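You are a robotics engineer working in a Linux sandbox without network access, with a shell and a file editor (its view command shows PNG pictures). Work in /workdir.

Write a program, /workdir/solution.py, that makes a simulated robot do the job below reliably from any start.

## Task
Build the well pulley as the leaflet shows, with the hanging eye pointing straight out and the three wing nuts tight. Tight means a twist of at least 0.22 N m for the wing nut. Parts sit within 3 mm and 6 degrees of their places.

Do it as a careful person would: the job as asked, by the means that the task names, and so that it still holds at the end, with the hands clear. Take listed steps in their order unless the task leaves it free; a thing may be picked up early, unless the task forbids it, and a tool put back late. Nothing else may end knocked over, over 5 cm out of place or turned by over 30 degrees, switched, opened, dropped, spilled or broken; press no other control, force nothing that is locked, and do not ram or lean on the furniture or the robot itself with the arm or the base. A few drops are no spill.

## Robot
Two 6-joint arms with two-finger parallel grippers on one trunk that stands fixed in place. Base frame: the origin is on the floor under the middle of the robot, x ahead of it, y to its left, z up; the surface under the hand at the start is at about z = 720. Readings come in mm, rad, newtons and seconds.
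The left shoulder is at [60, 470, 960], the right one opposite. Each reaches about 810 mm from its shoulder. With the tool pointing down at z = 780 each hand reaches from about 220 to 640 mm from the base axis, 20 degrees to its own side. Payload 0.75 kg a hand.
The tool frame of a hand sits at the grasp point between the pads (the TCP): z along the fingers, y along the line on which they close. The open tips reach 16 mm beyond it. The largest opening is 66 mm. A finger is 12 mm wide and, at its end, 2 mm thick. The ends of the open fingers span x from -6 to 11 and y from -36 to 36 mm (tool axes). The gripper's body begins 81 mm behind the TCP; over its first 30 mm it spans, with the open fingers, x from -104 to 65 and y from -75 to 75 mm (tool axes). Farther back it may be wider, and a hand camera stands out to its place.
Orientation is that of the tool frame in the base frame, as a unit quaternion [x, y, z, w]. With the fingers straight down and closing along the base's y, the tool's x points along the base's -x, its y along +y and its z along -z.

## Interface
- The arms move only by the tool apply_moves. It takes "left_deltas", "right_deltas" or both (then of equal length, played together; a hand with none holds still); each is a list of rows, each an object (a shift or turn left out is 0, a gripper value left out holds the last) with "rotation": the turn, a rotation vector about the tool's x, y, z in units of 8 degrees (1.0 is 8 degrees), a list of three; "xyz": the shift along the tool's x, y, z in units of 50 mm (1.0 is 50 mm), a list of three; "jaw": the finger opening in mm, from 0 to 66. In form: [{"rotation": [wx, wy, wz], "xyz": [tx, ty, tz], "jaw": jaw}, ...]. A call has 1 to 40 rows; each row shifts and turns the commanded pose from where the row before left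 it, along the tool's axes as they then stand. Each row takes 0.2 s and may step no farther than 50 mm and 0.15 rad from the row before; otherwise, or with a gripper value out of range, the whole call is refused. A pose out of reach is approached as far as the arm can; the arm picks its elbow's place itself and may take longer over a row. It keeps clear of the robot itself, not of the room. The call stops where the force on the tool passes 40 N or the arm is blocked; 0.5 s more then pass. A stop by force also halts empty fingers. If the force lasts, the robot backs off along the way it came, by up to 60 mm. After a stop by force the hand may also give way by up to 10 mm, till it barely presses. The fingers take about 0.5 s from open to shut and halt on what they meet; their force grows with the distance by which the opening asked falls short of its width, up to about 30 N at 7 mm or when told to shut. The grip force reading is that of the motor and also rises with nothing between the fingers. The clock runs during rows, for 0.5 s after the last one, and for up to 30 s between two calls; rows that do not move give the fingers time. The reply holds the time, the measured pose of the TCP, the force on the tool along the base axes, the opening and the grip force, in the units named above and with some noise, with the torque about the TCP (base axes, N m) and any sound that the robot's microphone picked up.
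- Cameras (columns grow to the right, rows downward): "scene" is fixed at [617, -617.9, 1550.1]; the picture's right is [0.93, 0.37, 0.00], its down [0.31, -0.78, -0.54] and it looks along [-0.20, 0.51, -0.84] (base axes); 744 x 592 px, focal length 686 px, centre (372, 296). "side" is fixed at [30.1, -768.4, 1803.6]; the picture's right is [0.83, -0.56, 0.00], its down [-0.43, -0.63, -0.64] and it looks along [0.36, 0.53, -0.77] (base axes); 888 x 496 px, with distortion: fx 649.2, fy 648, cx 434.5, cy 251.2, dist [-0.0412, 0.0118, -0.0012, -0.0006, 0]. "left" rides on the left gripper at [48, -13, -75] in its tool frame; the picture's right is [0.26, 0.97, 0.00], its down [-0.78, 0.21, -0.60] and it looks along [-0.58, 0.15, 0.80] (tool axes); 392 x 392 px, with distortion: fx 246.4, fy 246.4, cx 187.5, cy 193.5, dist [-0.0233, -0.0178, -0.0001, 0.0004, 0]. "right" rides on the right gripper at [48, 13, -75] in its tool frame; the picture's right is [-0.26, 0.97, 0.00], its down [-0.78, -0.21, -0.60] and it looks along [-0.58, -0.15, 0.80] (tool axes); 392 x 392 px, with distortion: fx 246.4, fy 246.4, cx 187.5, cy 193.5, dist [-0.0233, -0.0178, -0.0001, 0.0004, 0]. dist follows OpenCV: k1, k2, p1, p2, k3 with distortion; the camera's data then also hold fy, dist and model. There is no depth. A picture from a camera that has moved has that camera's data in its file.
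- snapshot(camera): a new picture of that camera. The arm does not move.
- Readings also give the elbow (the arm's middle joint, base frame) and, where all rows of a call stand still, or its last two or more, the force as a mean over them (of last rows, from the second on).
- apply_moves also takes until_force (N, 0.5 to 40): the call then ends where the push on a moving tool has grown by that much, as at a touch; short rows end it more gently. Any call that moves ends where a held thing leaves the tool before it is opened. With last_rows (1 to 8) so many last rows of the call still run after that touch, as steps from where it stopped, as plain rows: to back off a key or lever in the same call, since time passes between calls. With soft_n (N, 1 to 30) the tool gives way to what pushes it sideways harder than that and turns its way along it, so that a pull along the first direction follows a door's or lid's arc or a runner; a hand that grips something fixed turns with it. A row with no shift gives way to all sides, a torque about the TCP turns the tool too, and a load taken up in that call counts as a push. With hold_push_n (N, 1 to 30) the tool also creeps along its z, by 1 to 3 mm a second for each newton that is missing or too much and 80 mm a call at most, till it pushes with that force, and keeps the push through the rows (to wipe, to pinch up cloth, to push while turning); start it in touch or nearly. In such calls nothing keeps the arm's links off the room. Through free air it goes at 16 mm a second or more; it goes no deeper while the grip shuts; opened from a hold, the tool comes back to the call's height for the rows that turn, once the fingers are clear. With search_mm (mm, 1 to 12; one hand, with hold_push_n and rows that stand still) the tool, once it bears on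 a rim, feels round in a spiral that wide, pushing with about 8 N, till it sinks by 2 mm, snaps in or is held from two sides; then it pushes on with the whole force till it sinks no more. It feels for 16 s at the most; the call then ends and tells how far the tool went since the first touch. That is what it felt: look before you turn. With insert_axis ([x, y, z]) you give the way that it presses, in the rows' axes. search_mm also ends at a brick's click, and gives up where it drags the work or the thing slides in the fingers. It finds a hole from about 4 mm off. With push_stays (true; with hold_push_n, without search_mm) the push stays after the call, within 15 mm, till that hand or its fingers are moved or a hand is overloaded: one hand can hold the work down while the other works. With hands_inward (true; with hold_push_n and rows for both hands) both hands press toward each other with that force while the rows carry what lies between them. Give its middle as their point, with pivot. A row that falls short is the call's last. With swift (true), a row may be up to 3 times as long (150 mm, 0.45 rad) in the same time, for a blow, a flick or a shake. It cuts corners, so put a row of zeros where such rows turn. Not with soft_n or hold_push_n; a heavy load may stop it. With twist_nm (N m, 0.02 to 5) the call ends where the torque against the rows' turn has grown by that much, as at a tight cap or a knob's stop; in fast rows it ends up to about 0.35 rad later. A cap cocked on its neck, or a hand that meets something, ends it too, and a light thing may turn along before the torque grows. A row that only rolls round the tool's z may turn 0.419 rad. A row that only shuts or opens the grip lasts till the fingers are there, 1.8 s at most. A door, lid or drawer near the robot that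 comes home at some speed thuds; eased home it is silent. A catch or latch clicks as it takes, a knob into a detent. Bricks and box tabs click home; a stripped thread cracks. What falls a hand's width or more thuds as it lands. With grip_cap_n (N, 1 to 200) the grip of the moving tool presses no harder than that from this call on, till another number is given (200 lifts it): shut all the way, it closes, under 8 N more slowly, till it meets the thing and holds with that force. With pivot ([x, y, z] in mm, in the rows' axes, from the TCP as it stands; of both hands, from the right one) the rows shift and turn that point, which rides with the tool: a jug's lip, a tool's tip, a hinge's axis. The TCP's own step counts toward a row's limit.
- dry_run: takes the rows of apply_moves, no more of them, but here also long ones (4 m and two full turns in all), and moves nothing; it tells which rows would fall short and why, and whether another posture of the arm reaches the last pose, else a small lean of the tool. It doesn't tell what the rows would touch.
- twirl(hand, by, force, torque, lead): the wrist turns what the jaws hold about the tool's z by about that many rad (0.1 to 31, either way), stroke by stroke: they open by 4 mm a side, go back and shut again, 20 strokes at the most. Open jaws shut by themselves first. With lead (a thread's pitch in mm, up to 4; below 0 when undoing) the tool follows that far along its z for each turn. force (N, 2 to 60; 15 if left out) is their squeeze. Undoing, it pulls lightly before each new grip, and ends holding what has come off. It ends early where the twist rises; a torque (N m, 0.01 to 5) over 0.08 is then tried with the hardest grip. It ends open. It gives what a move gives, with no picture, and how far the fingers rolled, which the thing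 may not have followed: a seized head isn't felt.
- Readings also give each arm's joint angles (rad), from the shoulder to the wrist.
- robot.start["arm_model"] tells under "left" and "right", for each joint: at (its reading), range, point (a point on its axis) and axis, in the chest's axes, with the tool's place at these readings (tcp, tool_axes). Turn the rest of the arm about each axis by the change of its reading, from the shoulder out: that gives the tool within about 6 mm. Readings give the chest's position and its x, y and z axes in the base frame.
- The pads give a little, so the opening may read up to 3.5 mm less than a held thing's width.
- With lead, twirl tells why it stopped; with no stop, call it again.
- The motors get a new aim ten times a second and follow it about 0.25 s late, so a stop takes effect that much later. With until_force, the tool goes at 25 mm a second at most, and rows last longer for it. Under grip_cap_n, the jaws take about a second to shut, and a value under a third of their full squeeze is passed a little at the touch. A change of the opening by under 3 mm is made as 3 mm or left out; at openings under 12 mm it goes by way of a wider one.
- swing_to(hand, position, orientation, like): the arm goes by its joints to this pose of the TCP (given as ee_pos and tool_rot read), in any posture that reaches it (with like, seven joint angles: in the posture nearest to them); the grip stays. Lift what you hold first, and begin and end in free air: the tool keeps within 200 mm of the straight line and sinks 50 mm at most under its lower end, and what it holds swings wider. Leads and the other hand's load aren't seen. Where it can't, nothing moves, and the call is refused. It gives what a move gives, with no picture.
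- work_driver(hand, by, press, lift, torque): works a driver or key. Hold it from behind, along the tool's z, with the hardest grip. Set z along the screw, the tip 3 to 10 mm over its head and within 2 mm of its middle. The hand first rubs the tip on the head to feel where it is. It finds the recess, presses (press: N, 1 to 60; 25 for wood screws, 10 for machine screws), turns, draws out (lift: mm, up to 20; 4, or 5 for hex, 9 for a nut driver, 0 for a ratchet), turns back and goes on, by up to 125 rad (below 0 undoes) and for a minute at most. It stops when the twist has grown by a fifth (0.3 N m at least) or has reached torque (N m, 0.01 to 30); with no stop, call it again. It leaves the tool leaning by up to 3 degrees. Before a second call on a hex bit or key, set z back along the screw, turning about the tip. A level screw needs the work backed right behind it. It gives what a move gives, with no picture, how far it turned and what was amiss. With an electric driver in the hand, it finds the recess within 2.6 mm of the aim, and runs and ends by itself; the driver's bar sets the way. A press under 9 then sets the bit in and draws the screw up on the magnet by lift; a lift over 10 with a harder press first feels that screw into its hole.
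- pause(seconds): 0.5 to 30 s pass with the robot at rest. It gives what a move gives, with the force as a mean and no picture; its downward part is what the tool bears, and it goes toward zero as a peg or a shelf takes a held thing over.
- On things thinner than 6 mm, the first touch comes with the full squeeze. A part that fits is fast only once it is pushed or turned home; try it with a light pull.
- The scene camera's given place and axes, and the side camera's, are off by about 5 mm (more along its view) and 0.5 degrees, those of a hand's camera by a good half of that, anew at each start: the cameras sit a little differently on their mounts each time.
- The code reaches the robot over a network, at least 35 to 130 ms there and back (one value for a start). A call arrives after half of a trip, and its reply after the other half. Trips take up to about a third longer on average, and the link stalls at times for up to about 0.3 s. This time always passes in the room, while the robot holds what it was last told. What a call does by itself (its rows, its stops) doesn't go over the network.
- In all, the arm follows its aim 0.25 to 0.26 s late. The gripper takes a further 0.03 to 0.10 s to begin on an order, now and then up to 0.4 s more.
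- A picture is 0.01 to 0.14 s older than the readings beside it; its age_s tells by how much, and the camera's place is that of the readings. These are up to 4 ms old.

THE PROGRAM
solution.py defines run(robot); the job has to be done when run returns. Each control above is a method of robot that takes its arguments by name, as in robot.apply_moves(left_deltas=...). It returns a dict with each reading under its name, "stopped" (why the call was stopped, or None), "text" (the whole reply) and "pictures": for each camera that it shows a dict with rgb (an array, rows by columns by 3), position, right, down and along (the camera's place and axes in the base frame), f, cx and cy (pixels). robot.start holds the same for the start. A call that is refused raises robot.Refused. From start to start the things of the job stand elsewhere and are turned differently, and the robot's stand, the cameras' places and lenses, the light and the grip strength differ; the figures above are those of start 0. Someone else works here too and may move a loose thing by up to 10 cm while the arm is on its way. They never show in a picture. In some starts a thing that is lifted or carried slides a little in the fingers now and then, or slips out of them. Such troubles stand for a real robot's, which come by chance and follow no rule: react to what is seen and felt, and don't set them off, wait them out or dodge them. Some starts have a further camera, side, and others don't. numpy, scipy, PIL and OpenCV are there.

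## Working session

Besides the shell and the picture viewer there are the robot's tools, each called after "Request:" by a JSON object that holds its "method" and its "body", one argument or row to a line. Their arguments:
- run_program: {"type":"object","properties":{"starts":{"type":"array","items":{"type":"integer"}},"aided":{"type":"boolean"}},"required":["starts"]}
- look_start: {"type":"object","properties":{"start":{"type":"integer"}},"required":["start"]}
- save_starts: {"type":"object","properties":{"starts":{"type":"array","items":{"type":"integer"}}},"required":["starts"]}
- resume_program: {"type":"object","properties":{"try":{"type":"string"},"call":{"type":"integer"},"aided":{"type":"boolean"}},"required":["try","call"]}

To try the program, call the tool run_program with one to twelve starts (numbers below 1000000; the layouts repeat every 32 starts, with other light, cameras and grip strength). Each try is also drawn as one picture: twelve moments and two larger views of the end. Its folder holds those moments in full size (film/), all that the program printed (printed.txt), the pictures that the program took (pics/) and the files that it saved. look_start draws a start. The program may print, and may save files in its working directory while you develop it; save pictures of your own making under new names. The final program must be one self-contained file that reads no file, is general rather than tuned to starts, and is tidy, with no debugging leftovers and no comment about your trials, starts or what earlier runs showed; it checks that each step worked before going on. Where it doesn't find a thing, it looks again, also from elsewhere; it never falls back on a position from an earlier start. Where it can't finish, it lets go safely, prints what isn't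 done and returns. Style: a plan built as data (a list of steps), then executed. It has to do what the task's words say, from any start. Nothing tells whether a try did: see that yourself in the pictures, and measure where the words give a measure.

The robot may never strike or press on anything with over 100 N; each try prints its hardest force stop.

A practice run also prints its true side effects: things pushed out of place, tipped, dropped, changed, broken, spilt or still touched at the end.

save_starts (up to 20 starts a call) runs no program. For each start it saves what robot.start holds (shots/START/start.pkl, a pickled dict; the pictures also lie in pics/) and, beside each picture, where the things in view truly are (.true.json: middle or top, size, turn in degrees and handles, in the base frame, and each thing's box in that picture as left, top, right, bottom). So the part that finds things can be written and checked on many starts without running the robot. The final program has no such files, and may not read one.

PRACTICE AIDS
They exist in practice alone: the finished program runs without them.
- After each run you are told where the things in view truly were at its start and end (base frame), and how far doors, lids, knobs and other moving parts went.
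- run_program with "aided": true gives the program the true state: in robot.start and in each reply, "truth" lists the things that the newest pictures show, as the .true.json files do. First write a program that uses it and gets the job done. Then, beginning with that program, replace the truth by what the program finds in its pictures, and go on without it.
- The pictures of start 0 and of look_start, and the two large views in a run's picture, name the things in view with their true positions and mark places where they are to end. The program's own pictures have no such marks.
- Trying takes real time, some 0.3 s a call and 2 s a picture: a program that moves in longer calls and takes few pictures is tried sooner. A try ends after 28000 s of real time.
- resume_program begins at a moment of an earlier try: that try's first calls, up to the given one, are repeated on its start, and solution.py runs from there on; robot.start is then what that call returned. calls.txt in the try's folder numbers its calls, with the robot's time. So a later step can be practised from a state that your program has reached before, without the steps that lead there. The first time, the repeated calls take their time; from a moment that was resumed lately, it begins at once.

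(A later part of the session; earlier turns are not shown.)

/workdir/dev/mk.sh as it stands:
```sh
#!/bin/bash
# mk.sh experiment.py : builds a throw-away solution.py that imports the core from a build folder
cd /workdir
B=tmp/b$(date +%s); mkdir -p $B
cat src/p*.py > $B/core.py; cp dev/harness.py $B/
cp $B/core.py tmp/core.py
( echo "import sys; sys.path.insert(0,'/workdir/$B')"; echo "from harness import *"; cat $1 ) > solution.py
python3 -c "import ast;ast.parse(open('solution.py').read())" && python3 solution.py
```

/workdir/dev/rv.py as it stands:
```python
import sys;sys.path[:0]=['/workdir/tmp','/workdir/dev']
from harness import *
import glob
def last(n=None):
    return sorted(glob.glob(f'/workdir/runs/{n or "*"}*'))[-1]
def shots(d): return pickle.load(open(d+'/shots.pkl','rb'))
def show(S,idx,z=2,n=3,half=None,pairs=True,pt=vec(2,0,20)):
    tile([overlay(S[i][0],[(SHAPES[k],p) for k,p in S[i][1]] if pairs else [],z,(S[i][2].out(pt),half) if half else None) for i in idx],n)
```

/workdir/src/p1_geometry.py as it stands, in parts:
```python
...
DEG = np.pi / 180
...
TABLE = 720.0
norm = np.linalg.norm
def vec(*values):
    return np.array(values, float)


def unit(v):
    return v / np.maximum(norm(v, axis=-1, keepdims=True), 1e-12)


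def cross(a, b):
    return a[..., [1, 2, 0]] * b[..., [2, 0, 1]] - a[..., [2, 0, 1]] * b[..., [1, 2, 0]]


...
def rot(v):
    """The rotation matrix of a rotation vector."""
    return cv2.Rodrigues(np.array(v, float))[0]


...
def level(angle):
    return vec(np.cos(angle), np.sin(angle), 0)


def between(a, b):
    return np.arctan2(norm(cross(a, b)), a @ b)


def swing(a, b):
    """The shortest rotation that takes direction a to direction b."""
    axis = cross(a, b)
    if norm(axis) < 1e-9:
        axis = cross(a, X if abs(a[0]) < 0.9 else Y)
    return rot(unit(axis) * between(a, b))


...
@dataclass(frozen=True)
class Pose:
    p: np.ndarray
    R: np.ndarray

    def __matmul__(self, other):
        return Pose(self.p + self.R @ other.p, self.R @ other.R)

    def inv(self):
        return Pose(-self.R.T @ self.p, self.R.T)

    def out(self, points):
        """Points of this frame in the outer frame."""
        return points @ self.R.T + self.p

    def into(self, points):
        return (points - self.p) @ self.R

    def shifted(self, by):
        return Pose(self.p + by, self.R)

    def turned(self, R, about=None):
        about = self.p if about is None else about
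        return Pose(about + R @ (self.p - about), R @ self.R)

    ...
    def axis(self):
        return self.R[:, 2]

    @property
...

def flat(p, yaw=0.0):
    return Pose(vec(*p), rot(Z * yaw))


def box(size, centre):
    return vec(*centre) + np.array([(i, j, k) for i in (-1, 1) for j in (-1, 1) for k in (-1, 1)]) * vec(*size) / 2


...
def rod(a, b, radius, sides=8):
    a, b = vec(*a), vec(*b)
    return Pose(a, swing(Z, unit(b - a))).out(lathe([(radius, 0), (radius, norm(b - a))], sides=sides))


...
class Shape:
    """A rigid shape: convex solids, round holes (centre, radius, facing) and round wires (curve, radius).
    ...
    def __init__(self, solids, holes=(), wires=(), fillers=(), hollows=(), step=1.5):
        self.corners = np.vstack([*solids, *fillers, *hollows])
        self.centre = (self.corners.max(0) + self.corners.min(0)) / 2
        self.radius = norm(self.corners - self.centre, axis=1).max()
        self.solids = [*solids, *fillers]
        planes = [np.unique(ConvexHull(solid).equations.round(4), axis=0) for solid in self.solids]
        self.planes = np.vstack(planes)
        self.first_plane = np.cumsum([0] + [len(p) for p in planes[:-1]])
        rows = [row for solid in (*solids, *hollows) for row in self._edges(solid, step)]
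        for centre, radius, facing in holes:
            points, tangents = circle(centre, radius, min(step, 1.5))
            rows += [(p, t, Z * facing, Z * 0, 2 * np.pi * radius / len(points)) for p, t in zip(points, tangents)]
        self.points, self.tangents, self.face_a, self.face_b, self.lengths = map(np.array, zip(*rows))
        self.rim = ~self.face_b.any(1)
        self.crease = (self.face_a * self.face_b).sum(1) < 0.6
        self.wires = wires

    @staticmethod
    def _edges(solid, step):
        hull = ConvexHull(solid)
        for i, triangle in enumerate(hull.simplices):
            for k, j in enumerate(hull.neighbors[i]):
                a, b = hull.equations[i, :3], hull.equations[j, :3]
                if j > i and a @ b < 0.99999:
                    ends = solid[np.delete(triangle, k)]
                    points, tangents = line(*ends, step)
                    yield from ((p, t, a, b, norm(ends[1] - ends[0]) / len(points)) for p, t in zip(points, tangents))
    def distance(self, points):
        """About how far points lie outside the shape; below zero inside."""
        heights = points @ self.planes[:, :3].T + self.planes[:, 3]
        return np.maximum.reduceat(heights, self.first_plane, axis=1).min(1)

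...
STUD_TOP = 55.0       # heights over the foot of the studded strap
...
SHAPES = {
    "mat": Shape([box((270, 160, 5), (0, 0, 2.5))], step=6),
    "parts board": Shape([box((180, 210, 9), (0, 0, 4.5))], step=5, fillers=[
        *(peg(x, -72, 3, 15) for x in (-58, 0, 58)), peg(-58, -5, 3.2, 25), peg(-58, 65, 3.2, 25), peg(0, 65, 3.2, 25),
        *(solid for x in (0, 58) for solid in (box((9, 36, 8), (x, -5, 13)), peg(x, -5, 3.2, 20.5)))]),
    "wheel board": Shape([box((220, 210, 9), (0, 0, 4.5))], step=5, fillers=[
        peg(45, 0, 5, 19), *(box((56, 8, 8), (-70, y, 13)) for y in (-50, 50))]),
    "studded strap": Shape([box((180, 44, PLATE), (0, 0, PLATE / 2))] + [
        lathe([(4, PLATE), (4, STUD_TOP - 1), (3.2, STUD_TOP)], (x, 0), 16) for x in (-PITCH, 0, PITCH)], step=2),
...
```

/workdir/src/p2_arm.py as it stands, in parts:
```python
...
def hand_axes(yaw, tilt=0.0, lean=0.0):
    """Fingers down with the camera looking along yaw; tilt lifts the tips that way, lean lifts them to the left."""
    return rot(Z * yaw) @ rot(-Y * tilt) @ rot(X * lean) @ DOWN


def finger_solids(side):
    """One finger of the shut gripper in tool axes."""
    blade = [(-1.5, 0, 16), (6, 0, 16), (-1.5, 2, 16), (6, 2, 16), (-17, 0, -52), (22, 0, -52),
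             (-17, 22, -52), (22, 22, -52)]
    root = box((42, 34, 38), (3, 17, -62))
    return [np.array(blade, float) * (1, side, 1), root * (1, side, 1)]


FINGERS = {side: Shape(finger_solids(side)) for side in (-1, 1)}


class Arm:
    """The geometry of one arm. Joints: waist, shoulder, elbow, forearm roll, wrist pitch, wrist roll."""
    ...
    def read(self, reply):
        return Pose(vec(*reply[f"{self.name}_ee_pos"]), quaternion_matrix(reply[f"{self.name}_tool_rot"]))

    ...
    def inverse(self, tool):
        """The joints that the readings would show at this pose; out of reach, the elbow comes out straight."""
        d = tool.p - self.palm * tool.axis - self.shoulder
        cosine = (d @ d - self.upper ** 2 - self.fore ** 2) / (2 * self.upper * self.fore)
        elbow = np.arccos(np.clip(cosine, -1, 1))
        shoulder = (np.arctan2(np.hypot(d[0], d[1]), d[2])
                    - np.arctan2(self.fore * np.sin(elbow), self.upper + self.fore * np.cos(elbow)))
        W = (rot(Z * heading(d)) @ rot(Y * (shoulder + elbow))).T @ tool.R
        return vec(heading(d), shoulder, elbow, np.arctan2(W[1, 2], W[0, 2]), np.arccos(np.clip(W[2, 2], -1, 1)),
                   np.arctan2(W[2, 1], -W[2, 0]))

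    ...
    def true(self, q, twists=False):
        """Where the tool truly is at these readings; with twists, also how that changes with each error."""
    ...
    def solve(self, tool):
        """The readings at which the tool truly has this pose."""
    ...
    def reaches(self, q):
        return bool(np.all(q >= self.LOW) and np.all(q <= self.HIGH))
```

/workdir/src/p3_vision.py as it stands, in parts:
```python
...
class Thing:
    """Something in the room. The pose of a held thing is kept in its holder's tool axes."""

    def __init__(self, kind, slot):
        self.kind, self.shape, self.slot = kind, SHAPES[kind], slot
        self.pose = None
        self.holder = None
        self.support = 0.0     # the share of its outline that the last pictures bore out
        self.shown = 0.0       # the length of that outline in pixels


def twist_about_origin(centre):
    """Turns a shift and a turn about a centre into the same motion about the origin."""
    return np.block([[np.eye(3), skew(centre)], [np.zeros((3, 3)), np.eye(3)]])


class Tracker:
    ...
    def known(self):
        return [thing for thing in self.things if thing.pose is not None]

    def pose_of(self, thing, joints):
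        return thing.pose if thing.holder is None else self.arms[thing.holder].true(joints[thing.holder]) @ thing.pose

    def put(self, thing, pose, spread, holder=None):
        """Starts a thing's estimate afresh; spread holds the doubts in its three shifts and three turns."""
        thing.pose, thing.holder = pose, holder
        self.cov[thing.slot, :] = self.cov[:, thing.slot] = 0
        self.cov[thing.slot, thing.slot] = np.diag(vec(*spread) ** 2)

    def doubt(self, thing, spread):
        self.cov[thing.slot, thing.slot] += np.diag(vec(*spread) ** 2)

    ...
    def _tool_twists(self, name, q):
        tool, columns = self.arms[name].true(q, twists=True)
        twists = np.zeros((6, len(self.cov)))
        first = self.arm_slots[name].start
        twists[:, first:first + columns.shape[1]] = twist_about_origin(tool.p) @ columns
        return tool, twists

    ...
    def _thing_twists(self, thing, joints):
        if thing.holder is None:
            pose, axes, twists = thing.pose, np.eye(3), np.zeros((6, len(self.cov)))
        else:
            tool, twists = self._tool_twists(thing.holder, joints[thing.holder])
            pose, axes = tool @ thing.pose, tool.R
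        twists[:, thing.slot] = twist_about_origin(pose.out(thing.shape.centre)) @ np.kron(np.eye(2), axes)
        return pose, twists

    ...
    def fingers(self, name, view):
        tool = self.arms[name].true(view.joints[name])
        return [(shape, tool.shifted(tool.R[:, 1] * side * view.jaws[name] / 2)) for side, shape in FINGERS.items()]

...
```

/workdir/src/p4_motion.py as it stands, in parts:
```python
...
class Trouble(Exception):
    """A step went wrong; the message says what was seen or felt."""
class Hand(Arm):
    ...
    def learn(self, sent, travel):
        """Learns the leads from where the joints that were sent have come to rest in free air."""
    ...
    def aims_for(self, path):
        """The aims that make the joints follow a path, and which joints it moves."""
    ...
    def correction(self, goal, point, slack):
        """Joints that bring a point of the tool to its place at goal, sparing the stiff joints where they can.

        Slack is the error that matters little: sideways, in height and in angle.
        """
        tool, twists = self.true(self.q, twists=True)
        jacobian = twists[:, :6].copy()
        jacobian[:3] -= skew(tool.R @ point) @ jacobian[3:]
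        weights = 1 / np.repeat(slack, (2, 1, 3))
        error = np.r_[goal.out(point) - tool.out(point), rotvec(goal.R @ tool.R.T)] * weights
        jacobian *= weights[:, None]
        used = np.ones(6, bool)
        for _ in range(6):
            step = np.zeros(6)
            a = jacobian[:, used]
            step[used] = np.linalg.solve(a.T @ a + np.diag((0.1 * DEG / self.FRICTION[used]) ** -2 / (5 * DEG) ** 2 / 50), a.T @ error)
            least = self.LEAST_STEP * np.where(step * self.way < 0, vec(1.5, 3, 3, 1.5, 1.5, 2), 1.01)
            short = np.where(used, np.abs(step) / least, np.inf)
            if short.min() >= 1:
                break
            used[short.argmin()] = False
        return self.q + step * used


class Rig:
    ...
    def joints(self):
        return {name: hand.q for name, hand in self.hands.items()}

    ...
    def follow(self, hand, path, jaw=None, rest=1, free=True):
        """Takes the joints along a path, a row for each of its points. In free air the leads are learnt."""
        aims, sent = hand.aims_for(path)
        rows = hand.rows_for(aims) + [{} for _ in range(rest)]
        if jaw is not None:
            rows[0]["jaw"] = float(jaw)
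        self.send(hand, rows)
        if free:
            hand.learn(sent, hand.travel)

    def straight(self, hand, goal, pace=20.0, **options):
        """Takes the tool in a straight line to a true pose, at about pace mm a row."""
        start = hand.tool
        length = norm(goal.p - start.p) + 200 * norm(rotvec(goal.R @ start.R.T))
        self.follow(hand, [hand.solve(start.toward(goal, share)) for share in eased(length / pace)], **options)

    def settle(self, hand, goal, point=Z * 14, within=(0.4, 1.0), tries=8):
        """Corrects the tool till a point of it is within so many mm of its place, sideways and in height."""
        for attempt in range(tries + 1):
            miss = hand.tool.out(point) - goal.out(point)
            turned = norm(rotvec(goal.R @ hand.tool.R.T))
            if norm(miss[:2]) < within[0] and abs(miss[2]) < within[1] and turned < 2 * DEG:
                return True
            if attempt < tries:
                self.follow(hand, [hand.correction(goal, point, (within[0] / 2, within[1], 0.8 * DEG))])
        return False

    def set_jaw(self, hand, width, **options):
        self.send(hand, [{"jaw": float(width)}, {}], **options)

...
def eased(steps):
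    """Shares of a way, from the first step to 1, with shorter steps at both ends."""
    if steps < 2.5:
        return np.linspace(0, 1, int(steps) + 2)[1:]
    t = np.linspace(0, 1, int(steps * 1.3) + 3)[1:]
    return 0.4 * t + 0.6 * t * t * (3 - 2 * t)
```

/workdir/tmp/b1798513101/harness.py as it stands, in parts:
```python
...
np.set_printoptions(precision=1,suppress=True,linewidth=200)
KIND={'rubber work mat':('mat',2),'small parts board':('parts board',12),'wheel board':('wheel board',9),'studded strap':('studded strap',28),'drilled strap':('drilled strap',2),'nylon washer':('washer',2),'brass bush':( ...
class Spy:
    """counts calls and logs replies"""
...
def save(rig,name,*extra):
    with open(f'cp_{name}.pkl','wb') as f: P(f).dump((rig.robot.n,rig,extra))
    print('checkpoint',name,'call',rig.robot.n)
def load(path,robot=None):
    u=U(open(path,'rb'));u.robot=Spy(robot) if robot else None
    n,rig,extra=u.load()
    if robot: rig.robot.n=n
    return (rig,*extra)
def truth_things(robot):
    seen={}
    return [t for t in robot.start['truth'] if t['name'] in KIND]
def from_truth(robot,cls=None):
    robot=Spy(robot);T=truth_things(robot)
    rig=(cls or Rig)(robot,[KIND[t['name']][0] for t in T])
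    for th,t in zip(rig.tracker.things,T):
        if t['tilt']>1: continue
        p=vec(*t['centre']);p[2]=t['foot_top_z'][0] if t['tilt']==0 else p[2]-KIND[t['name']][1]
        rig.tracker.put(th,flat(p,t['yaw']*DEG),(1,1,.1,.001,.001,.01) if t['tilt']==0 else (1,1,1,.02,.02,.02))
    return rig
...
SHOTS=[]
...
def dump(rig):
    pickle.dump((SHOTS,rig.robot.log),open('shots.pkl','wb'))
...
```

```bash
cd /workdir; python3 - <<'EOF'
import re
def sub(f,a,b,n=1):
    s=open(f).read();assert s.count(a)>=1,(f,a);open(f,'w').write(s.replace(a,b) if n==0 else s.replace(a,b,n))
g='src/p1_geometry.py'
sub(g,'''        return Pose(self.p + self.R @ other.p, self.R @ other.R)
''','''        return Pose(self.p + (self.R @ other.p[..., None])[..., 0], self.R @ other.R)

    def __getitem__(self, index):
        return Pose(self.p[index], self.R[index])
''')
sub(g,'''class Pose:
    p''','''class Pose:
    """A frame, or a stack of frames."""
    p''')
sub(g,"        return self.R[:, 2]\n","        return self.R[..., 2]\n")
sub(g,'''def flat(p, yaw=0.0):
    return Pose(vec(*p), rot(Z * yaw))
''','''def flat(p, yaw=0.0):
    return Pose(vec(*p), rot(Z * yaw))


def stack(poses):
    return Pose(np.array([pose.p for pose in poses]), np.array([pose.R for pose in poses]))
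''')
sub(g,'''        self.wires = wires
''','''        self.wires = wires
        cloud = np.vstack([self.corners, *([row[0] for row in self._edges(solid, 2 * step)] for solid in self.solids)])
        self.cloud = cloud[np.unique(np.rint(cloud / min(2 * step, 5)), axis=0, return_index=True)[1]]
''')
sub(g,'''    "studded strap": Shape(''','''    "leaflet": Shape([np.array([(x, y, z) for x in (-210, 210) for y, z in ((0, 0), (96, 265), (193, 0))])], step=8),
    "studded strap": Shape(''')
a='src/p2_arm.py'
s=open(a).read()
i=s.index('        d = tool.p - self.palm');j=s.index('    @staticmethod\n    def load')
s=s[:i]+'''        x, y, z = np.moveaxis(tool.p - self.palm * tool.axis - self.shoulder, -1, 0)
        cosine = (x * x + y * y + z * z - self.upper ** 2 - self.fore ** 2) / (2 * self.upper * self.fore)
        waist, elbow = np.arctan2(y, x), np.arccos(np.clip(cosine, -1, 1))
        shoulder = (np.arctan2(np.hypot(x, y), z)
                    - np.arctan2(self.fore * np.sin(elbow), self.upper + self.fore * np.cos(elbow)))
        side = np.stack([-np.sin(waist), np.cos(waist), 0 * x], -1)
        fore = np.sin(shoulder + elbow)[..., None] * cross(side, Z) + np.cos(shoulder + elbow)[..., None] * Z
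        W = np.stack([cross(side, fore), side, fore], -2) @ tool.R
        return np.stack([waist, shoulder, elbow, np.arctan2(W[..., 1, 2], W[..., 0, 2]),
                         np.arccos(np.clip(W[..., 2, 2], -1, 1)), np.arctan2(W[..., 2, 1], -W[..., 2, 0])], -1)

'''+s[j:]
s=s.replace('''FINGERS = {side: Shape(finger_solids(side)) for side in (-1, 1)}
''','''FINGERS = {side: Shape(finger_solids(side)) for side in (-1, 1)}
BODY = Shape([box((56, 150, 32), (0, 0, -96)), box((50, 70, 45), (40, 0, -103)), box((90, 56, 55), (-60, 0, -122)),
              rod((0, 0, -110), (0, 0, -235), 42)], step=8)
''').replace("(6, 0, 16)","(8, 0, 16)").replace("(6, 2, 16)","(8, 2, 16)")
s=s.replace('''        return bool(np.all(q >= self.LOW) and np.all(q <= self.HIGH))''','''        return bool(np.all(q >= self.LOW) and np.all(q <= self.HIGH))

    def strain(self, tools):
        """How awkward each pose of a stack is for the arm; infinite where it has no room left to correct itself."""
        q = self.inverse(tools) - self.errors[:6]
        within = ((q > self.LOW + vec(0, 0, 0.13, 0.3, 0.07, 0.12)) & (q < self.HIGH - vec(0, 0.02, 0.1, 0.3, 0.1, 0.12)))
        over = np.maximum(0, np.stack([1.5 * (0.7 - q[..., 2]), 2.5 * (0.55 - q[..., 4]), 2 * (q[..., 4] - 1.8),
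                                       0.6 * (np.abs(q[..., 3]) - 1.3), 0.3 * (np.abs(q[..., 5]) - 1.6)]))
        tilts = np.arccos(np.clip(-tools.axis[..., 2], -1, 1))
        return np.where(within.all(-1), (tilts / (45 * DEG)) ** 2 + over.sum(0), np.inf)''')
open(a,'w').write(s)
v='src/p3_vision.py'
sub(v,'''The pose of a held thing is kept in its holder's tool axes."""''','''Its pose is kept in the axes of its holder: a hand, another thing or none."""''')
sub(v,'''        return thing.pose if thing.holder is None else self.arms[thing.holder].true(joints[thing.holder]) @ thing.pose
''','''        holder = thing.holder
        if holder is None:
            return thing.pose
        return (holder.true(joints[holder.name]) if isinstance(holder, Arm) else self.pose_of(holder, joints)) @ thing.pose
''')
sub(v,'''        if thing.holder is None:
            pose, axes, twists = thing.pose, np.eye(3), np.zeros((6, len(self.cov)))
        else:
            tool, twists = self._tool_twists(thing.holder, joints[thing.holder])
            pose, axes = tool @ thing.pose, tool.R
        twists[:, thing.slot] = twist_about_origin(pose.out(thing.shape.centre)) @ np.kron(np.eye(2), axes)
''','''        holder = thing.holder
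        if holder is None:
            frame, twists = flat(Z * 0), np.zeros((6, len(self.cov)))
        elif isinstance(holder, Arm):
            frame, twists = self._tool_twists(holder.name, joints[holder.name])
        else:
            frame, twists = self._thing_twists(holder, joints)
        pose = frame @ thing.pose
        twists[:, thing.slot] = twist_about_origin(pose.out(thing.shape.centre)) @ np.kron(np.eye(2), frame.R)
''')
sub('dev/harness.py',"'wing nut':('nut',10)}","'wing nut':('nut',10),'leaflet':('leaflet',0)}")
sub('dev/harness.py',"        rig.tracker.put(th,flat(p","        if th.kind=='leaflet': p=p-rot(Z*t['yaw']*DEG)@Y*96.5\n        rig.tracker.put(th,flat(p")
EOF
cat > src/p5_planning.py <<'EOF'


# ------------------------------------------------------------------------------------------------------ planning

PAD = vec(3, 0, 11)     # the point of the tool at which things are held
SPARE = 13.0            # how much wider than a thing the fingers are opened
SPINS = stack([flat(Z * 0, a) for a in np.arange(24) * 15 * DEG])


class Room:
    """What a hand has to keep clear of: the table and some (shape, pose) pairs."""

    def __init__(self, pairs):
        self.pairs = pairs
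        self.cloud = np.vstack([pose.out(shape.cloud) for shape, pose in pairs])

    def gap(self, shape, pose, far=30.0):
        """The least distance of a shape from the room, up to far."""
        points, centre = pose.out(shape.cloud), pose.out(shape.centre)
        gap = min(far, points[:, 2].min() - TABLE)
        for other, where in self.pairs:
            near = norm(points - where.out(other.centre), axis=1) < other.radius + gap
            if near.any():
                gap = min(gap, other.distance(where.into(points[near])).min())
        near = (((self.cloud - centre) ** 2).sum(1) < (shape.radius + gap) ** 2) & (self.cloud[:, 2] > points[:, 2].min() - gap)
        return min(gap, shape.distance(pose.into(self.cloud[near])).min()) if near.any() else gap

    def finger_gap(self, tool, *openings, far=8.0):
        return min(self.gap(shape, tool.shifted(tool.R[:, 1] * side * opening / 2), far)
                   for side, shape in FINGERS.items() for opening in openings)

    def crowding(self, tool, openings):
        """How little room the hand has at a pose: zero for plenty, infinite where it would touch."""
        body = self.gap(BODY, tool, 20)
        if body < 3.5 or self.finger_gap(tool.shifted(Z * 1.5), *openings) < 1:
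            return np.inf
        return (20 - body) / 16 + (6 - self.finger_gap(tool.shifted(Z * 5), *openings, far=6)) / 4


@dataclass
class Grip:
    """A way to hold a thing: the tool's pose in the thing's axes, and the width between the fingers."""
    tool: Pose
    width: float
    cost: float = 0.0

    @property
    def openings(self):
        return self.width, min(self.width + SPARE, 66)


def grips_at(height, width, reach, azimuths=(0,), cost=0.0):
    """Grips across a thing's axis, swung about the closing line by up to reach degrees from straight above."""
    swings = np.arange(-reach, reach + 1, 6) * DEG
    turns = [hand_axes((azimuth + 90) * DEG, swing_by) for azimuth in azimuths for swing_by in swings]
    return [Grip(Pose(Z * height - R @ PAD, R), width, cost) for R in turns]


def likes(kind):
    """The motions that leave a thing of this kind looking as it did."""
    flip = Pose(Z * SHAPES[kind].corners[:, 2].max(), rot(X * np.pi))
    spins = {"eye": SPINS[:1], "nut": SPINS[::12], "drilled strap": SPINS[::12], "studded strap": SPINS[:1]}.get(kind, SPINS)
    if kind in ("nut", "studded strap"):
        return spins
    flipped = flip @ spins
    return Pose(np.vstack([spins.p, flipped.p]), np.vstack([spins.R, flipped.R]))


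ROUND_ABOUT = range(0, 360, 30)
GRIPS = {
    "studded strap": grips_at(38, 8, 48, ROUND_ABOUT),
    "drilled strap": grips_at(2.5, 44, 48, (90,)),
    "washer": grips_at(2.5, 28, 48),
    "bush": grips_at(19.5, 16, 90),
    "sleeve": grips_at(27, 16, 90),
    "wheel": grips_at(23, 29, 42),
    "eye": grips_at(28.5, 20, 48, ROUND_ABOUT),
    "nut": grips_at(14, 39, 120) + grips_at(7, 15, 120, (90,), cost=1.5),
}


@dataclass
class Reach:
    """A pose of a thing that a hand can serve: which one of those offered, how far above it, and the cost."""
    cost: float
    index: int
    rise: float


def cheapest(costs, judge, limit=np.inf, patience=25):
    """The best of some candidates with these least costs; judge(index) gives the further cost and the rise."""
    best = None
    for index in np.argsort(costs)[:patience]:
        if not costs[index] < limit:
            break
        further, rise = judge(index)
        if costs[index] + further < limit:
            best = Reach(costs[index] + further, index, rise)
            limit = best.cost - 0.05
    return best


def pose_costs(hand, tools):
    """The cost of each pose, as far as the arm alone tells it; the closing line should lie level."""
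    lean = np.abs(tools.R[:, 2, 1])
    return (np.maximum(hand.strain(tools), hand.strain(tools.shifted(Z * 25)))
            + np.where(lean < 0.65, (lean / 0.3) ** 2, np.inf))


def plan_taking(hand, room, grip, poses, limit=np.inf):
    """At which of a thing's like poses a grip takes it best. Close over a surface, the fingers stay a little higher."""
    tools = poses @ grip.tool

    def judge(index):
        rise = np.clip(0.3 - room.finger_gap(tools[index], *grip.openings, far=1), 0, 3)
        return rise / 4 + room.crowding(tools[index].shifted(Z * rise), grip.openings), rise

    return cheapest(np.where(tools.axis[:, 2] < -0.4, pose_costs(hand, tools), np.inf), judge, limit)


@dataclass
class Goals:
    """Poses in which a thing may be left, with their costs, and how far above them it may be let go."""
    poses: Pose
    costs: np.ndarray
    fall: float = 0.0


def plan_leaving(hand, room, grip, goals, limit=np.inf):
    """In which of the goals a grip leaves a thing best, and how far above it the fingers have to open."""
    tools = goals.poses @ grip.tool

    def judge(index):
        rises = np.r_[0:min(goals.fall, 5):1.5, 6:goals.fall:4, goals.fall]
        best = room.crowding(tools[index].shifted(Z * goals.fall), grip.openings) + goals.fall / 20, goals.fall
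        for rise in rises[:-1]:
            if np.isfinite(best[0]) and rise / 20 < best[0]:
                best = min(best, (room.crowding(tools[index].shifted(Z * rise), grip.openings) + rise / 20, rise))
        return best

    return cheapest(pose_costs(hand, tools) + goals.costs, judge, limit, 25 if goals.fall else 80)


@dataclass
class Transfer:
    """How a hand can take a thing to one of some goals; its grip holds for the thing's pose as it is tracked."""
    cost: float
    hand: Hand
    like: Pose
    grip: Grip
    rise: float


def plan_transfer(hands, before, after, kind, pose, goals):
    """The best way to take a thing from a pose to a goal with one grip, or None; before and after are Rooms."""
    alike = likes(kind)
    poses = pose @ alike
    options = [(pose_costs(hand, poses @ grip.tool).min(),
                (pose_costs(hand, goals.poses @ grip.tool) + goals.costs).min(), hand, grip)
               for hand in hands for grip in GRIPS[kind]]
    best, limit = None, 12.0
    for least_take, least_leave, hand, grip in sorted(options, key=lambda o: o[0] + o[1] + o[3].cost):
        if least_take + least_leave + grip.cost >= limit:
            break
        take = plan_taking(hand, before, grip, poses, limit - grip.cost - least_leave)
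        leave = take and plan_leaving(hand, after, grip, goals, limit - grip.cost - take.cost)
        if leave:
            best = Transfer(grip.cost + take.cost + leave.cost, hand, alike[take.index], grip, take.rise)
            limit = best.cost - 0.05
    return best


def plan_way(hand, room, goal, load=None):
    """A path of the joints to goal that arches over the room. The load is the held (shape, pose in the tool)."""
    def gap(q):
        tool = hand.true(q)
        gaps = [room.gap(BODY, tool), room.finger_gap(tool, hand.width, far=30)]
        return min(gaps + [room.gap(load[0], tool @ load[1])] if load else gaps)

    def path(arch, shares):
        height = np.clip(np.minimum(shares, 1 - shares) / 0.25, 0, 1) * (arch > 0)
        along = shares if arch == 0 else np.clip((shares - 0.1) / 0.8, 0, 1)
        return hand.q + np.outer(along, goal - hand.q) - np.outer(np.sin(height * np.pi / 2), vec(0, arch, 0, 0, 0, 0))

    length = np.abs((goal - hand.q) * vec(550, 550, 450, 220, 220, 190)).max()
    ends, best = (gap(hand.q), gap(goal)), None
    for arch in (0, 0.07, 0.15, 0.25, 0.4, 0.6):
        steps = (length + 1100 * arch) / 26
        shares = np.linspace(0, 1, int(steps * 1.3) + 3)[1:-1]
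        from_ends = np.outer(steps * 26 / 3, [1]) * np.c_[shares, 1 - shares]
        needed = np.minimum(22, (np.array(ends) - 2 + from_ends / 2).min(1))
        lack = max(need - gap(q) for need, q in zip(needed, path(arch, shares)))
        if best is None or lack < best[0] - 2:
            best = lack, path(arch, eased(steps))
        if lack <= 0:
            break
    if best[0] > 16:
        raise Trouble(f"the {hand.name} hand finds no free way")
    return best[1]
EOF
cat > src/p7_actions.py <<'EOF'


# ------------------------------------------------------------------------------------------------------- handling

KINDS = ["mat", "parts board", "wheel board", "leaflet", "studded strap", "drilled strap", "wheel", "eye", "bush",
         "sleeve", "washer", "washer", "nut", "nut", "nut"]
NUT_DROP = 4.0      # how far a nut slips on to a stud before its thread bears


@dataclass(frozen=True)
class Seat:
    """Where a part belongs, in the studded strap's axes: along it, and over its foot."""
    kind: str
    along: float
    height: float


class Builder(Rig):
    """Takes the parts and puts them on the studs."""

    def __init__(self, robot):
        super().__init__(robot, KINDS)
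        self.base = self.all("studded strap")[0]
        self.seated = {}

    def all(self, kind):
        return [thing for thing in self.tracker.things if thing.kind == kind]

    def assembly(self):
        return [self.base] + [thing for thing in self.tracker.known() if thing.holder is self.base]

    def room(self, *without):
        return Room([(thing.shape, self.where(thing)) for thing in self.tracker.known()
                     if thing not in without and not isinstance(thing.holder, Hand)])

    def held(self, hand):
        return next((thing for thing in self.tracker.known() if thing.holder is hand), None)

    # Moving about

    def go(self, hand, q, jaw=None):
        thing = self.held(hand)
        self.follow(hand, plan_way(hand, self.room(), q, thing and (thing.shape, thing.pose)), jaw)

    def park(self, hand):
        home = vec(0.25 if hand is self.right else -0.25, -0.25, 2.0, 0, 1.35, 0)
        if np.abs(hand.q - home).max() > 0.15:
            self.go(hand, home)

    def travel(self, hand, tool, jaw=None):
        """Takes a hand to a pose, with the other one out of the way."""
        self.park(self.left if hand is self.right else self.right)
        q = hand.solve(tool)
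        if not hand.reaches(q):
            raise Trouble(f"the {hand.name} hand cannot reach {tool.p.round()}")
        self.go(hand, q, jaw)

    def rise(self, hand, height):
        """Lifts a hand straight up, or as far as the arm allows."""
        while height > 5 and not hand.reaches(hand.solve(hand.tool.shifted(Z * height))):
            height -= 5
        self.straight(hand, hand.tool.shifted(Z * height), 6)

    def lower(self, hand, goal, point, step=2.0, slack=(0.25, 1.0, 0.8 * DEG)):
        """Lowers a point of the tool to its place at goal, till it is there or bears on something.

        Returns how far above its place the point has stayed.
        """
        def height():
            return (hand.tool.out(point) - goal.out(point))[2]

        forces, push = [], 0.0
        for _ in range(80):
            before = height()
            if before < 0.6:
                break
            wanted = min(step, before) + push
            self.follow(hand, [hand.correction(goal.shifted(Z * (before - wanted)), point, slack)], free=False)
            moved = before - height()
            if moved > 0.4 * min(step, before):
                forces.append(hand.force[2])
                if not push:
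                    hand.learn(hand.sent, moved)
                push = 0.5 * push if moved < step else 0.0
            elif push > 4.5 or (push > 1 and hand.force[2] > np.median(forces or [4]) + 4):
                break
            else:
                push += 1.6
        return height()

    # Taking and leaving

    def take(self, thing, plan):
        hand, grip = plan.hand, plan.grip
        self.tracker.put(thing, self.where(thing) @ plan.like, (1.5, 1.5, 1, 0.03, 0.03, 0.04))

        def tool():
            return thing.pose @ grip.tool

        def above(height):
            goal = tool().shifted(Z * plan.rise)
            return goal.shifted(unit(Z - goal.R[:, 1] * goal.R[2, 1]) * height)

        top = thing.pose.out(thing.shape.corners)[:, 2].max() - tool().out(Z * 16)[2]
        self.travel(hand, above(max(top, 10) + 22), grip.openings[1])
        self.look(hand)
        self.straight(hand, above(top + 5), 8)
        self.look(hand)
        if thing.support < 0.35:
            raise Trouble(f"the {thing.kind} is not where it was seen")
        self.settle(hand, above(top + 4), PAD, (0.8, 2), 3)
        if self.lower(hand, above(0), PAD, 3.0) > 3:
            raise Trouble(f"the fingers met something on their way to the {thing.kind}")
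        self.settle(hand, above(0), PAD, (0.9, 1.2), 3, free=False)
        self.look(hand)
        self.set_jaw(hand, 0)
        if abs(hand.width + 1 - grip.width) > 3.5:
            raise Trouble(f"the fingers shut to {hand.width} mm on the {thing.kind}")
        held = hand.tool.inv() @ thing.pose
        middle = held.out(grip.tool.out(PAD))
        held = held.turned(swing(held.R @ grip.tool.R[:, 1], Y), middle).shifted(-Y * middle[1])
        self.tracker.put(thing, held, (0.7, 0.4, 0.7, 0.015, 0.03, 0.015), hand)
        hand.gripped = hand.width
        self.rise(hand, 45)
        self.check_hold(hand, thing)

    def check_hold(self, hand, thing):
        """Looks at a held thing, which may have slid in the fingers or out of them."""
        if hand.width < hand.gripped - 4:
            raise Trouble(f"the {thing.kind} has slipped out of the fingers")
        self.tracker.doubt(thing, (0.3, 0.05, 0.3, 0.003, 0.015, 0.003))
        self.tracker.doubt(self.base, (0.4, 0.4, 0, 0, 0, 0.003))
        self.look(hand)

    def held_grip(self, hand, thing):
        return Grip(thing.pose.inv(), hand.gripped)

    def let_go(self, hand, thing, holder=None):
        pose = self.where(thing)
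        self.set_jaw(hand, min(hand.gripped + SPARE, 66))
        self.tracker.put(thing, self.where(holder).inv() @ pose if holder else pose, (1, 1, 1, 0.01, 0.01, 0.02), holder)

    def seat_goals(self, seat):
        spins = {"eye": SPINS[:1], "drilled strap": SPINS[::12]}.get(seat.kind, SPINS)
        height = STUD_TOP - NUT_DROP if seat.kind == "nut" else seat.height
        fall = {"washer": 8, "bush": 32, "sleeve": 34, "nut": 0}.get(seat.kind, 3)
        return Goals(self.base.pose @ flat((seat.along, 0, height)) @ spins, np.zeros(len(spins.p)), fall)

    def put_on(self, hand, thing, seat):
        """Lowers a held part over its stud, and lets it go at its seat or as near to it as the hand can come."""
        leave = plan_leaving(hand, self.room(), self.held_grip(hand, thing), self.seat_goals(seat))
        if leave is None:
            raise Trouble(f"the hand cannot bring the {thing.kind} to its stud as it holds it")

        def tool(height):
            goal = self.seat_goals(seat).poses[leave.index]
            return Pose(np.r_[goal.p[:2], self.base.pose.p[2] + height], goal.R) @ thing.pose.inv()

        slack = (0.25, 1.0, (0.3 if seat.kind == "drilled strap" else 0.8) * DEG)
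        bottom = self.seat_goals(seat).poses.p[0, 2] - self.base.pose.p[2] + leave.rise
        self.travel(hand, tool(STUD_TOP + 22))
        self.check_hold(hand, thing)
        self.straight(hand, tool(STUD_TOP + 8), 6)
        self.check_hold(hand, thing)
        self.settle(hand, tool(STUD_TOP + 5), thing.pose.p, (0.6, 2), 4)
        left = self.lower(hand, tool(max(bottom - 1, STUD_TOP - 8)), thing.pose.p, 1.6, slack)
        self.note_("entry", left, hand, thing, seat)
        self.check_hold(hand, thing)
        if bottom < STUD_TOP - 8:
            left = self.lower(hand, tool(bottom), thing.pose.p, 3.5, slack)
            self.note_("bottom", left, hand, thing, seat)
        self.let_go(hand, thing, self.base)
        self.tracker.put(thing, flat((seat.along, 0, bottom - leave.rise), thing.pose.yaw),
                         (0.6, 0.6, 0.5, 0.01, 0.01, 0.04), self.base)
        self.rise(hand, STUD_TOP + 28 - bottom)
        self.tracker.doubt(self.base, (1.5, 1.5, 0, 0, 0, 0.015))
        self.look(hand)
        self.seated[seat] = thing

    def fit(self, seat, thing):
        plan = plan_transfer(self.hands.values(), self.room(), self.room(thing), thing.kind, self.where(thing),
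                             self.seat_goals(seat))
        if plan is None:
            raise Trouble(f"no grip takes the {thing.kind} to its stud")
        self.take(thing, plan)
        self.put_on(plan.hand, thing, seat)
EOF
python3 - <<'EOF'
def sub(f,a,b,n=1):
    s=open(f).read();assert s.count(a)>=1,(f,a);open(f,'w').write(s.replace(a,b) if n==0 else s.replace(a,b,n))
m='/workdir/src/p4_motion.py'
sub(m,'''        aims, sent = hand.aims_for(path)
''','''        aims, hand.sent = hand.aims_for(path)
''')
sub(m,"hand.learn(sent, hand.travel)","hand.learn(hand.sent, hand.travel)")
sub(m,"within=(0.4, 1.0), tries=8):","within=(0.4, 1.0), tries=8, free=True):")
sub(m,"(within[0] / 2, within[1], 0.8 * DEG))])","(within[0] / 2, within[1], 0.8 * DEG))], free=free)")
sub(m,"np.diag((0.1 * DEG / self.FRICTION[used]) ** -2 / (5 * DEG) ** 2 / 50)","np.diag((6 * self.FRICTION[used] / DEG) ** 2)")
EOF
cat >> dev/harness.py <<'EOF'
class Dev(Builder):
    def look(s,hand,things=None):
        v=Builder.look(s,hand,things)
        import copy;w=copy.copy(v);w._ridges=None;w.colour=None
        SHOTS.append((w,[(t.kind,s.where(t)) for t in s.tracker.known()],hand.tool));return v
    def note_(s,tag,left,hand,thing,seat):
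        p=s.base.pose.inv()@s.where(thing)
        print(f'  [{s.robot.n}] {tag} left {left:.1f} at',p.p-X*seat.along,'tilt %.1f'%(p.tilt/DEG),'F',hand.force[2],'sup %.2f'%thing.support)
    def take(s,thing,plan):
        t=s.where(thing)@plan.like@plan.grip.tool
        print(f'[{s.robot.n}] take {thing.kind} {plan.hand.name} cost {plan.cost:.2f} tilt {between(t.axis,-Z)/DEG:.0f} rise {plan.rise:.1f}')
        Builder.take(s,thing,plan);print('  width',plan.hand.width,'sup %.2f'%thing.support,'F',plan.hand.force[2])
def builder_from_truth(robot):
    robot=Spy(robot);rig=Dev(robot);used=set()
    for t in truth_things(robot):
        th=[x for x in rig.all(KIND[t['name']][0]) if id(x) not in used][0];used.add(id(th))
        if t['tilt']>6: continue
        p=vec(*t['centre']);p[2]=t['foot_top_z'][0] if t['tilt']==0 else p[2]-KIND[t['name']][1]
        R=rot(Z*t['yaw']*DEG)
        if th.kind=='leaflet': p=p-R@Y*96.5
        if th.kind=='eye': R=R@rot(Y*t['tilt']*DEG);p=p-R@vec(29,0,17.5)
        rig.tracker.put(th,Pose(p,R),(1,1,.1,.001,.001,.01) if t['tilt']==0 else (1,1,1,.02,.02,.02))
    return rig
def truth_now(rig,*names):
    return [(t['name'].split()[-1],t['centre'],t['yaw'],t['tilt']) for t in rig.robot.truth if any(n in t['name'] for n in names)]
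EOF
cat > exp/e5.py <<'EOF'
def run(robot):
    rig=builder_from_truth(robot);R=rig.right;L=rig.left;robot=rig.robot
    try:
        for h,s,ps in ((L,1,((400,200,880),(420,130,860),(420,50,860),(400,290,850),(400,100,860))),(R,-1,((400,-300,880),(440,-250,860),(420,-150,860),(400,-290,830),(380,-100,860)))):
            for p,(yaw,tilt) in zip(ps,((0,0),(-50,-10),(-40,0),(-90,0),(-140,0))):
                rig.travel(h,Pose(vec(*p),hand_axes(s*yaw*DEG,tilt*DEG)),50);rig.look(h)
        save(rig,'surveyed')
        W=rig.all('washer')
        for i,(seat,th) in enumerate(((Seat('washer',0,4),W[0]),(Seat('bush',0,8),None),(Seat('wheel',0,8),None),(Seat('washer',0,35),W[1]),(Seat('sleeve',-75,4),None),(Seat('eye',75,4),None),(Seat('drilled strap',0,39),None),(Seat('nut',75,43),[t for t in rig.all('nut') if t.pose][0]))):
            th=th or rig.all(seat.kind)[0];t0=time.time()
            rig.fit(seat,th);print('  done',th.pose.p,'sup %.2f'%th.support,truth_now(rig,seat.kind,'studded'),'%.0fs'%(time.time()-t0));save(rig,str(i))
    finally: dump(rig)
EOF
dev/mk.sh exp/e5.py
```

```text
(no output)
```

```bash
cd /workdir; cat > tmp/x.py <<'EOF'
import sys;sys.path.insert(0,'/workdir/dev')
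from rv import *
class F: Refused=Exception
F.start=pickle.load(open('/workdir/runs/006_start21/log.pkl','rb'))[0][1]
rig=builder_from_truth(F)
print({k:len(s.cloud) for k,s in SHAPES.items()},len(BODY.cloud),len(FINGERS[1].cloud))
W=rig.all('washer')
for i,(seat,th) in enumerate(((Seat('washer',0,4),W[0]),(Seat('bush',0,8),None),(Seat('wheel',0,8),None),(Seat('washer',0,35),W[1]),(Seat('sleeve',-75,4),None),(Seat('eye',75,4),None),(Seat('drilled strap',0,39),None),(Seat('nut',75,43),[t for t in rig.all('nut') if t.pose][0]))):
    th=th or rig.all(seat.kind)[0];t0=time.time()
    p=plan_transfer(rig.hands.values(),rig.room(),rig.room(th),th.kind,th.pose,rig.seat_goals(seat))
    t=th.pose@p.like@p.grip.tool;l=plan_leaving(p.hand,rig.room(th),p.grip,rig.seat_goals(seat));g=rig.seat_goals(seat).poses[l.index]@p.grip.tool
    print(th.kind,p.hand.name,'%.2f'%p.cost,p.rise,t.p,between(t.axis,-Z)/DEG,p.hand.inverse(t),'->',l.rise,p.hand.inverse(g),'%.1fs'%(time.time()-t0))
    t0=time.time();p.hand.q=p.hand.inverse(t.shifted(Z*45));w=plan_way(p.hand,rig.room(th),p.hand.inverse(Pose(np.r_[g.p[:2],g.p[2]-seat.height+77],g.R)),(th.shape,p.grip.tool.inv()));print('   way',len(w),max(p.hand.true(q).p[2] for q in w),'%.1fs'%(time.time()-t0))
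    rig.tracker.put(th,flat((seat.along,0,seat.height)),np.ones(6),rig.base)
EOF
python3 tmp/x.py
```

```text
{'mat': 148, 'parts board': 310, 'wheel board': 272, 'leaflet': 176, 'studded strap': 514, 'drilled strap': 224, 'washer': 64, 'bush': 144, 'sleeve': 312, 'wheel': 544, 'eye': 591, 'nut': 144} 264 257Traceback (most recent call last):
  File "/workdir/tmp/x.py", line 11, in <module>
    t=th.pose@p.like@p.grip.tool;l=plan_leaving(p.hand,rig.room(th),p.grip,rig.seat_goals(seat));g=rig.seat_goals(seat).poses[l.index]@p.grip.tool
              ^^^^^^
AttributeError: 'NoneType' object has no attribute 'like'
```

```bash
cd /workdir; cat > dev/sub.py <<'EOF'
import glob
def sub(f,a,b,n=1):
    f=glob.glob(f'/workdir/src/{f}*')[0] if '/' not in f else f
    s=open(f).read();assert s.count(a)>=1,(f,a);assert n==0 or s.count(a)==1,('many',f,a);open(f,'w').write(s.replace(a,b))
def cut(f,a,b,new):
    "replace from the start of a up to the start of b"
    f=glob.glob(f'/workdir/src/{f}*')[0] if '/' not in f else f
    s=open(f).read();i=s.index(a);j=s.index(b,i+1) if b else len(s);open(f,'w').write(s[:i]+new+s[j:])
EOF
cd dev; python3 - <<'EOF'
from sub import *
sub('p5','hands, before, after, kind','hands, room, kind')
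sub('p5',', or None; before and after are Rooms.',', or None.')
sub('p5','plan_taking(hand, before,','plan_taking(hand, room,')
sub('p5','plan_leaving(hand, after,','plan_leaving(hand, room,')
sub('p7','self.room(), self.room(thing), thing','self.room(thing), thing')
sub('/workdir/tmp/x.py','rig.room(),rig.room(th),th.kind','rig.room(th),th.kind')
EOF
cd ..; dev/mk.sh exp/e5.py; python3 tmp/x.py
```

```text
{'mat': 148, 'parts board': 310, 'wheel board': 272, 'leaflet': 176, 'studded strap': 514, 'drilled strap': 224, 'washer': 64, 'bush': 144, 'sleeve': 312, 'wheel': 544, 'eye': 591, 'nut': 144} 264 257
washer right 0.48 0.0 [ 411.8 -290.5  750.8] 6.0 [ 0.5  0.7  1.8 -0.1  0.6  0.9] -> 4.5 [ 0.8  1.3  0.6 -0.   1.2  0.1] 0.5s
   way 34 854.1567511748389 0.1s
bush right 0.66 0.0 [ 504.4 -192.5  750.9] 12.000000000000004 [ 0.6  1.1  1.1 -0.2  1.   1.6] -> 0.0 [ 0.9  1.2  0.7 -0.1  1.   0.7] 1.9s
   way 15 867.6351551693941 0.0s
wheel left 0.46 0.0 [425.9 184.5 763.4] 18.0 [-0.6  0.8  1.6 -0.4  0.6  1.2] -> 0.0 [-0.9  1.3  0.6  0.   0.9 -0.1] 0.0s
   way 29 874.2655064689512 0.1s
washer right 0.56 0.0 [ 411.8 -348.5  750.8] 6.0 [ 0.4  0.7  1.9 -0.1  0.5  0.7] -> 3.0 [ 0.8  1.3  0.6 -0.   1.2  0.1] 0.6s
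   way 36 854.4950188043467 0.1s
sleeve right 1.23 0.0 [ 416.3 -207.7  767.3] 24.000000000000004 [ 0.8  0.7  1.7 -0.7  0.5  1.6] -> 0.0 [ 0.9  1.3  0.6  0.1  0.8 -0.2] 0.5s
   way 31 876.9440024363139 0.1s
eye right 0.04 0.0 [ 480.  -289.   769.7] 5.0 [ 0.4  0.8  1.5  0.1  0.8 -1.3] -> 0.0 [ 0.7  1.1  0.9  0.   1.2 -0.8] 0.2s
   way 20 874.3246238802972 0.1s
drilled strap left 0.83 0.0 [437.2 329.  748.3] 24.0 [-0.3  1.   1.3 -0.1  1.3 -0.2] -> 0.0 [-0.8  1.3  0.7 -0.4  1.  -2.2] 0.0s
   way 34 954.3581949834539 0.1s
nut right 0.00 0.0 [ 346. -232.  754.] 0.0 [0.7 0.7 1.8 0.  0.6 0.7] -> 0 [0.7 1.1 0.8 0.  1.2 0.7] 0.1s
   way 24 834.9999999999999 0.0s
```

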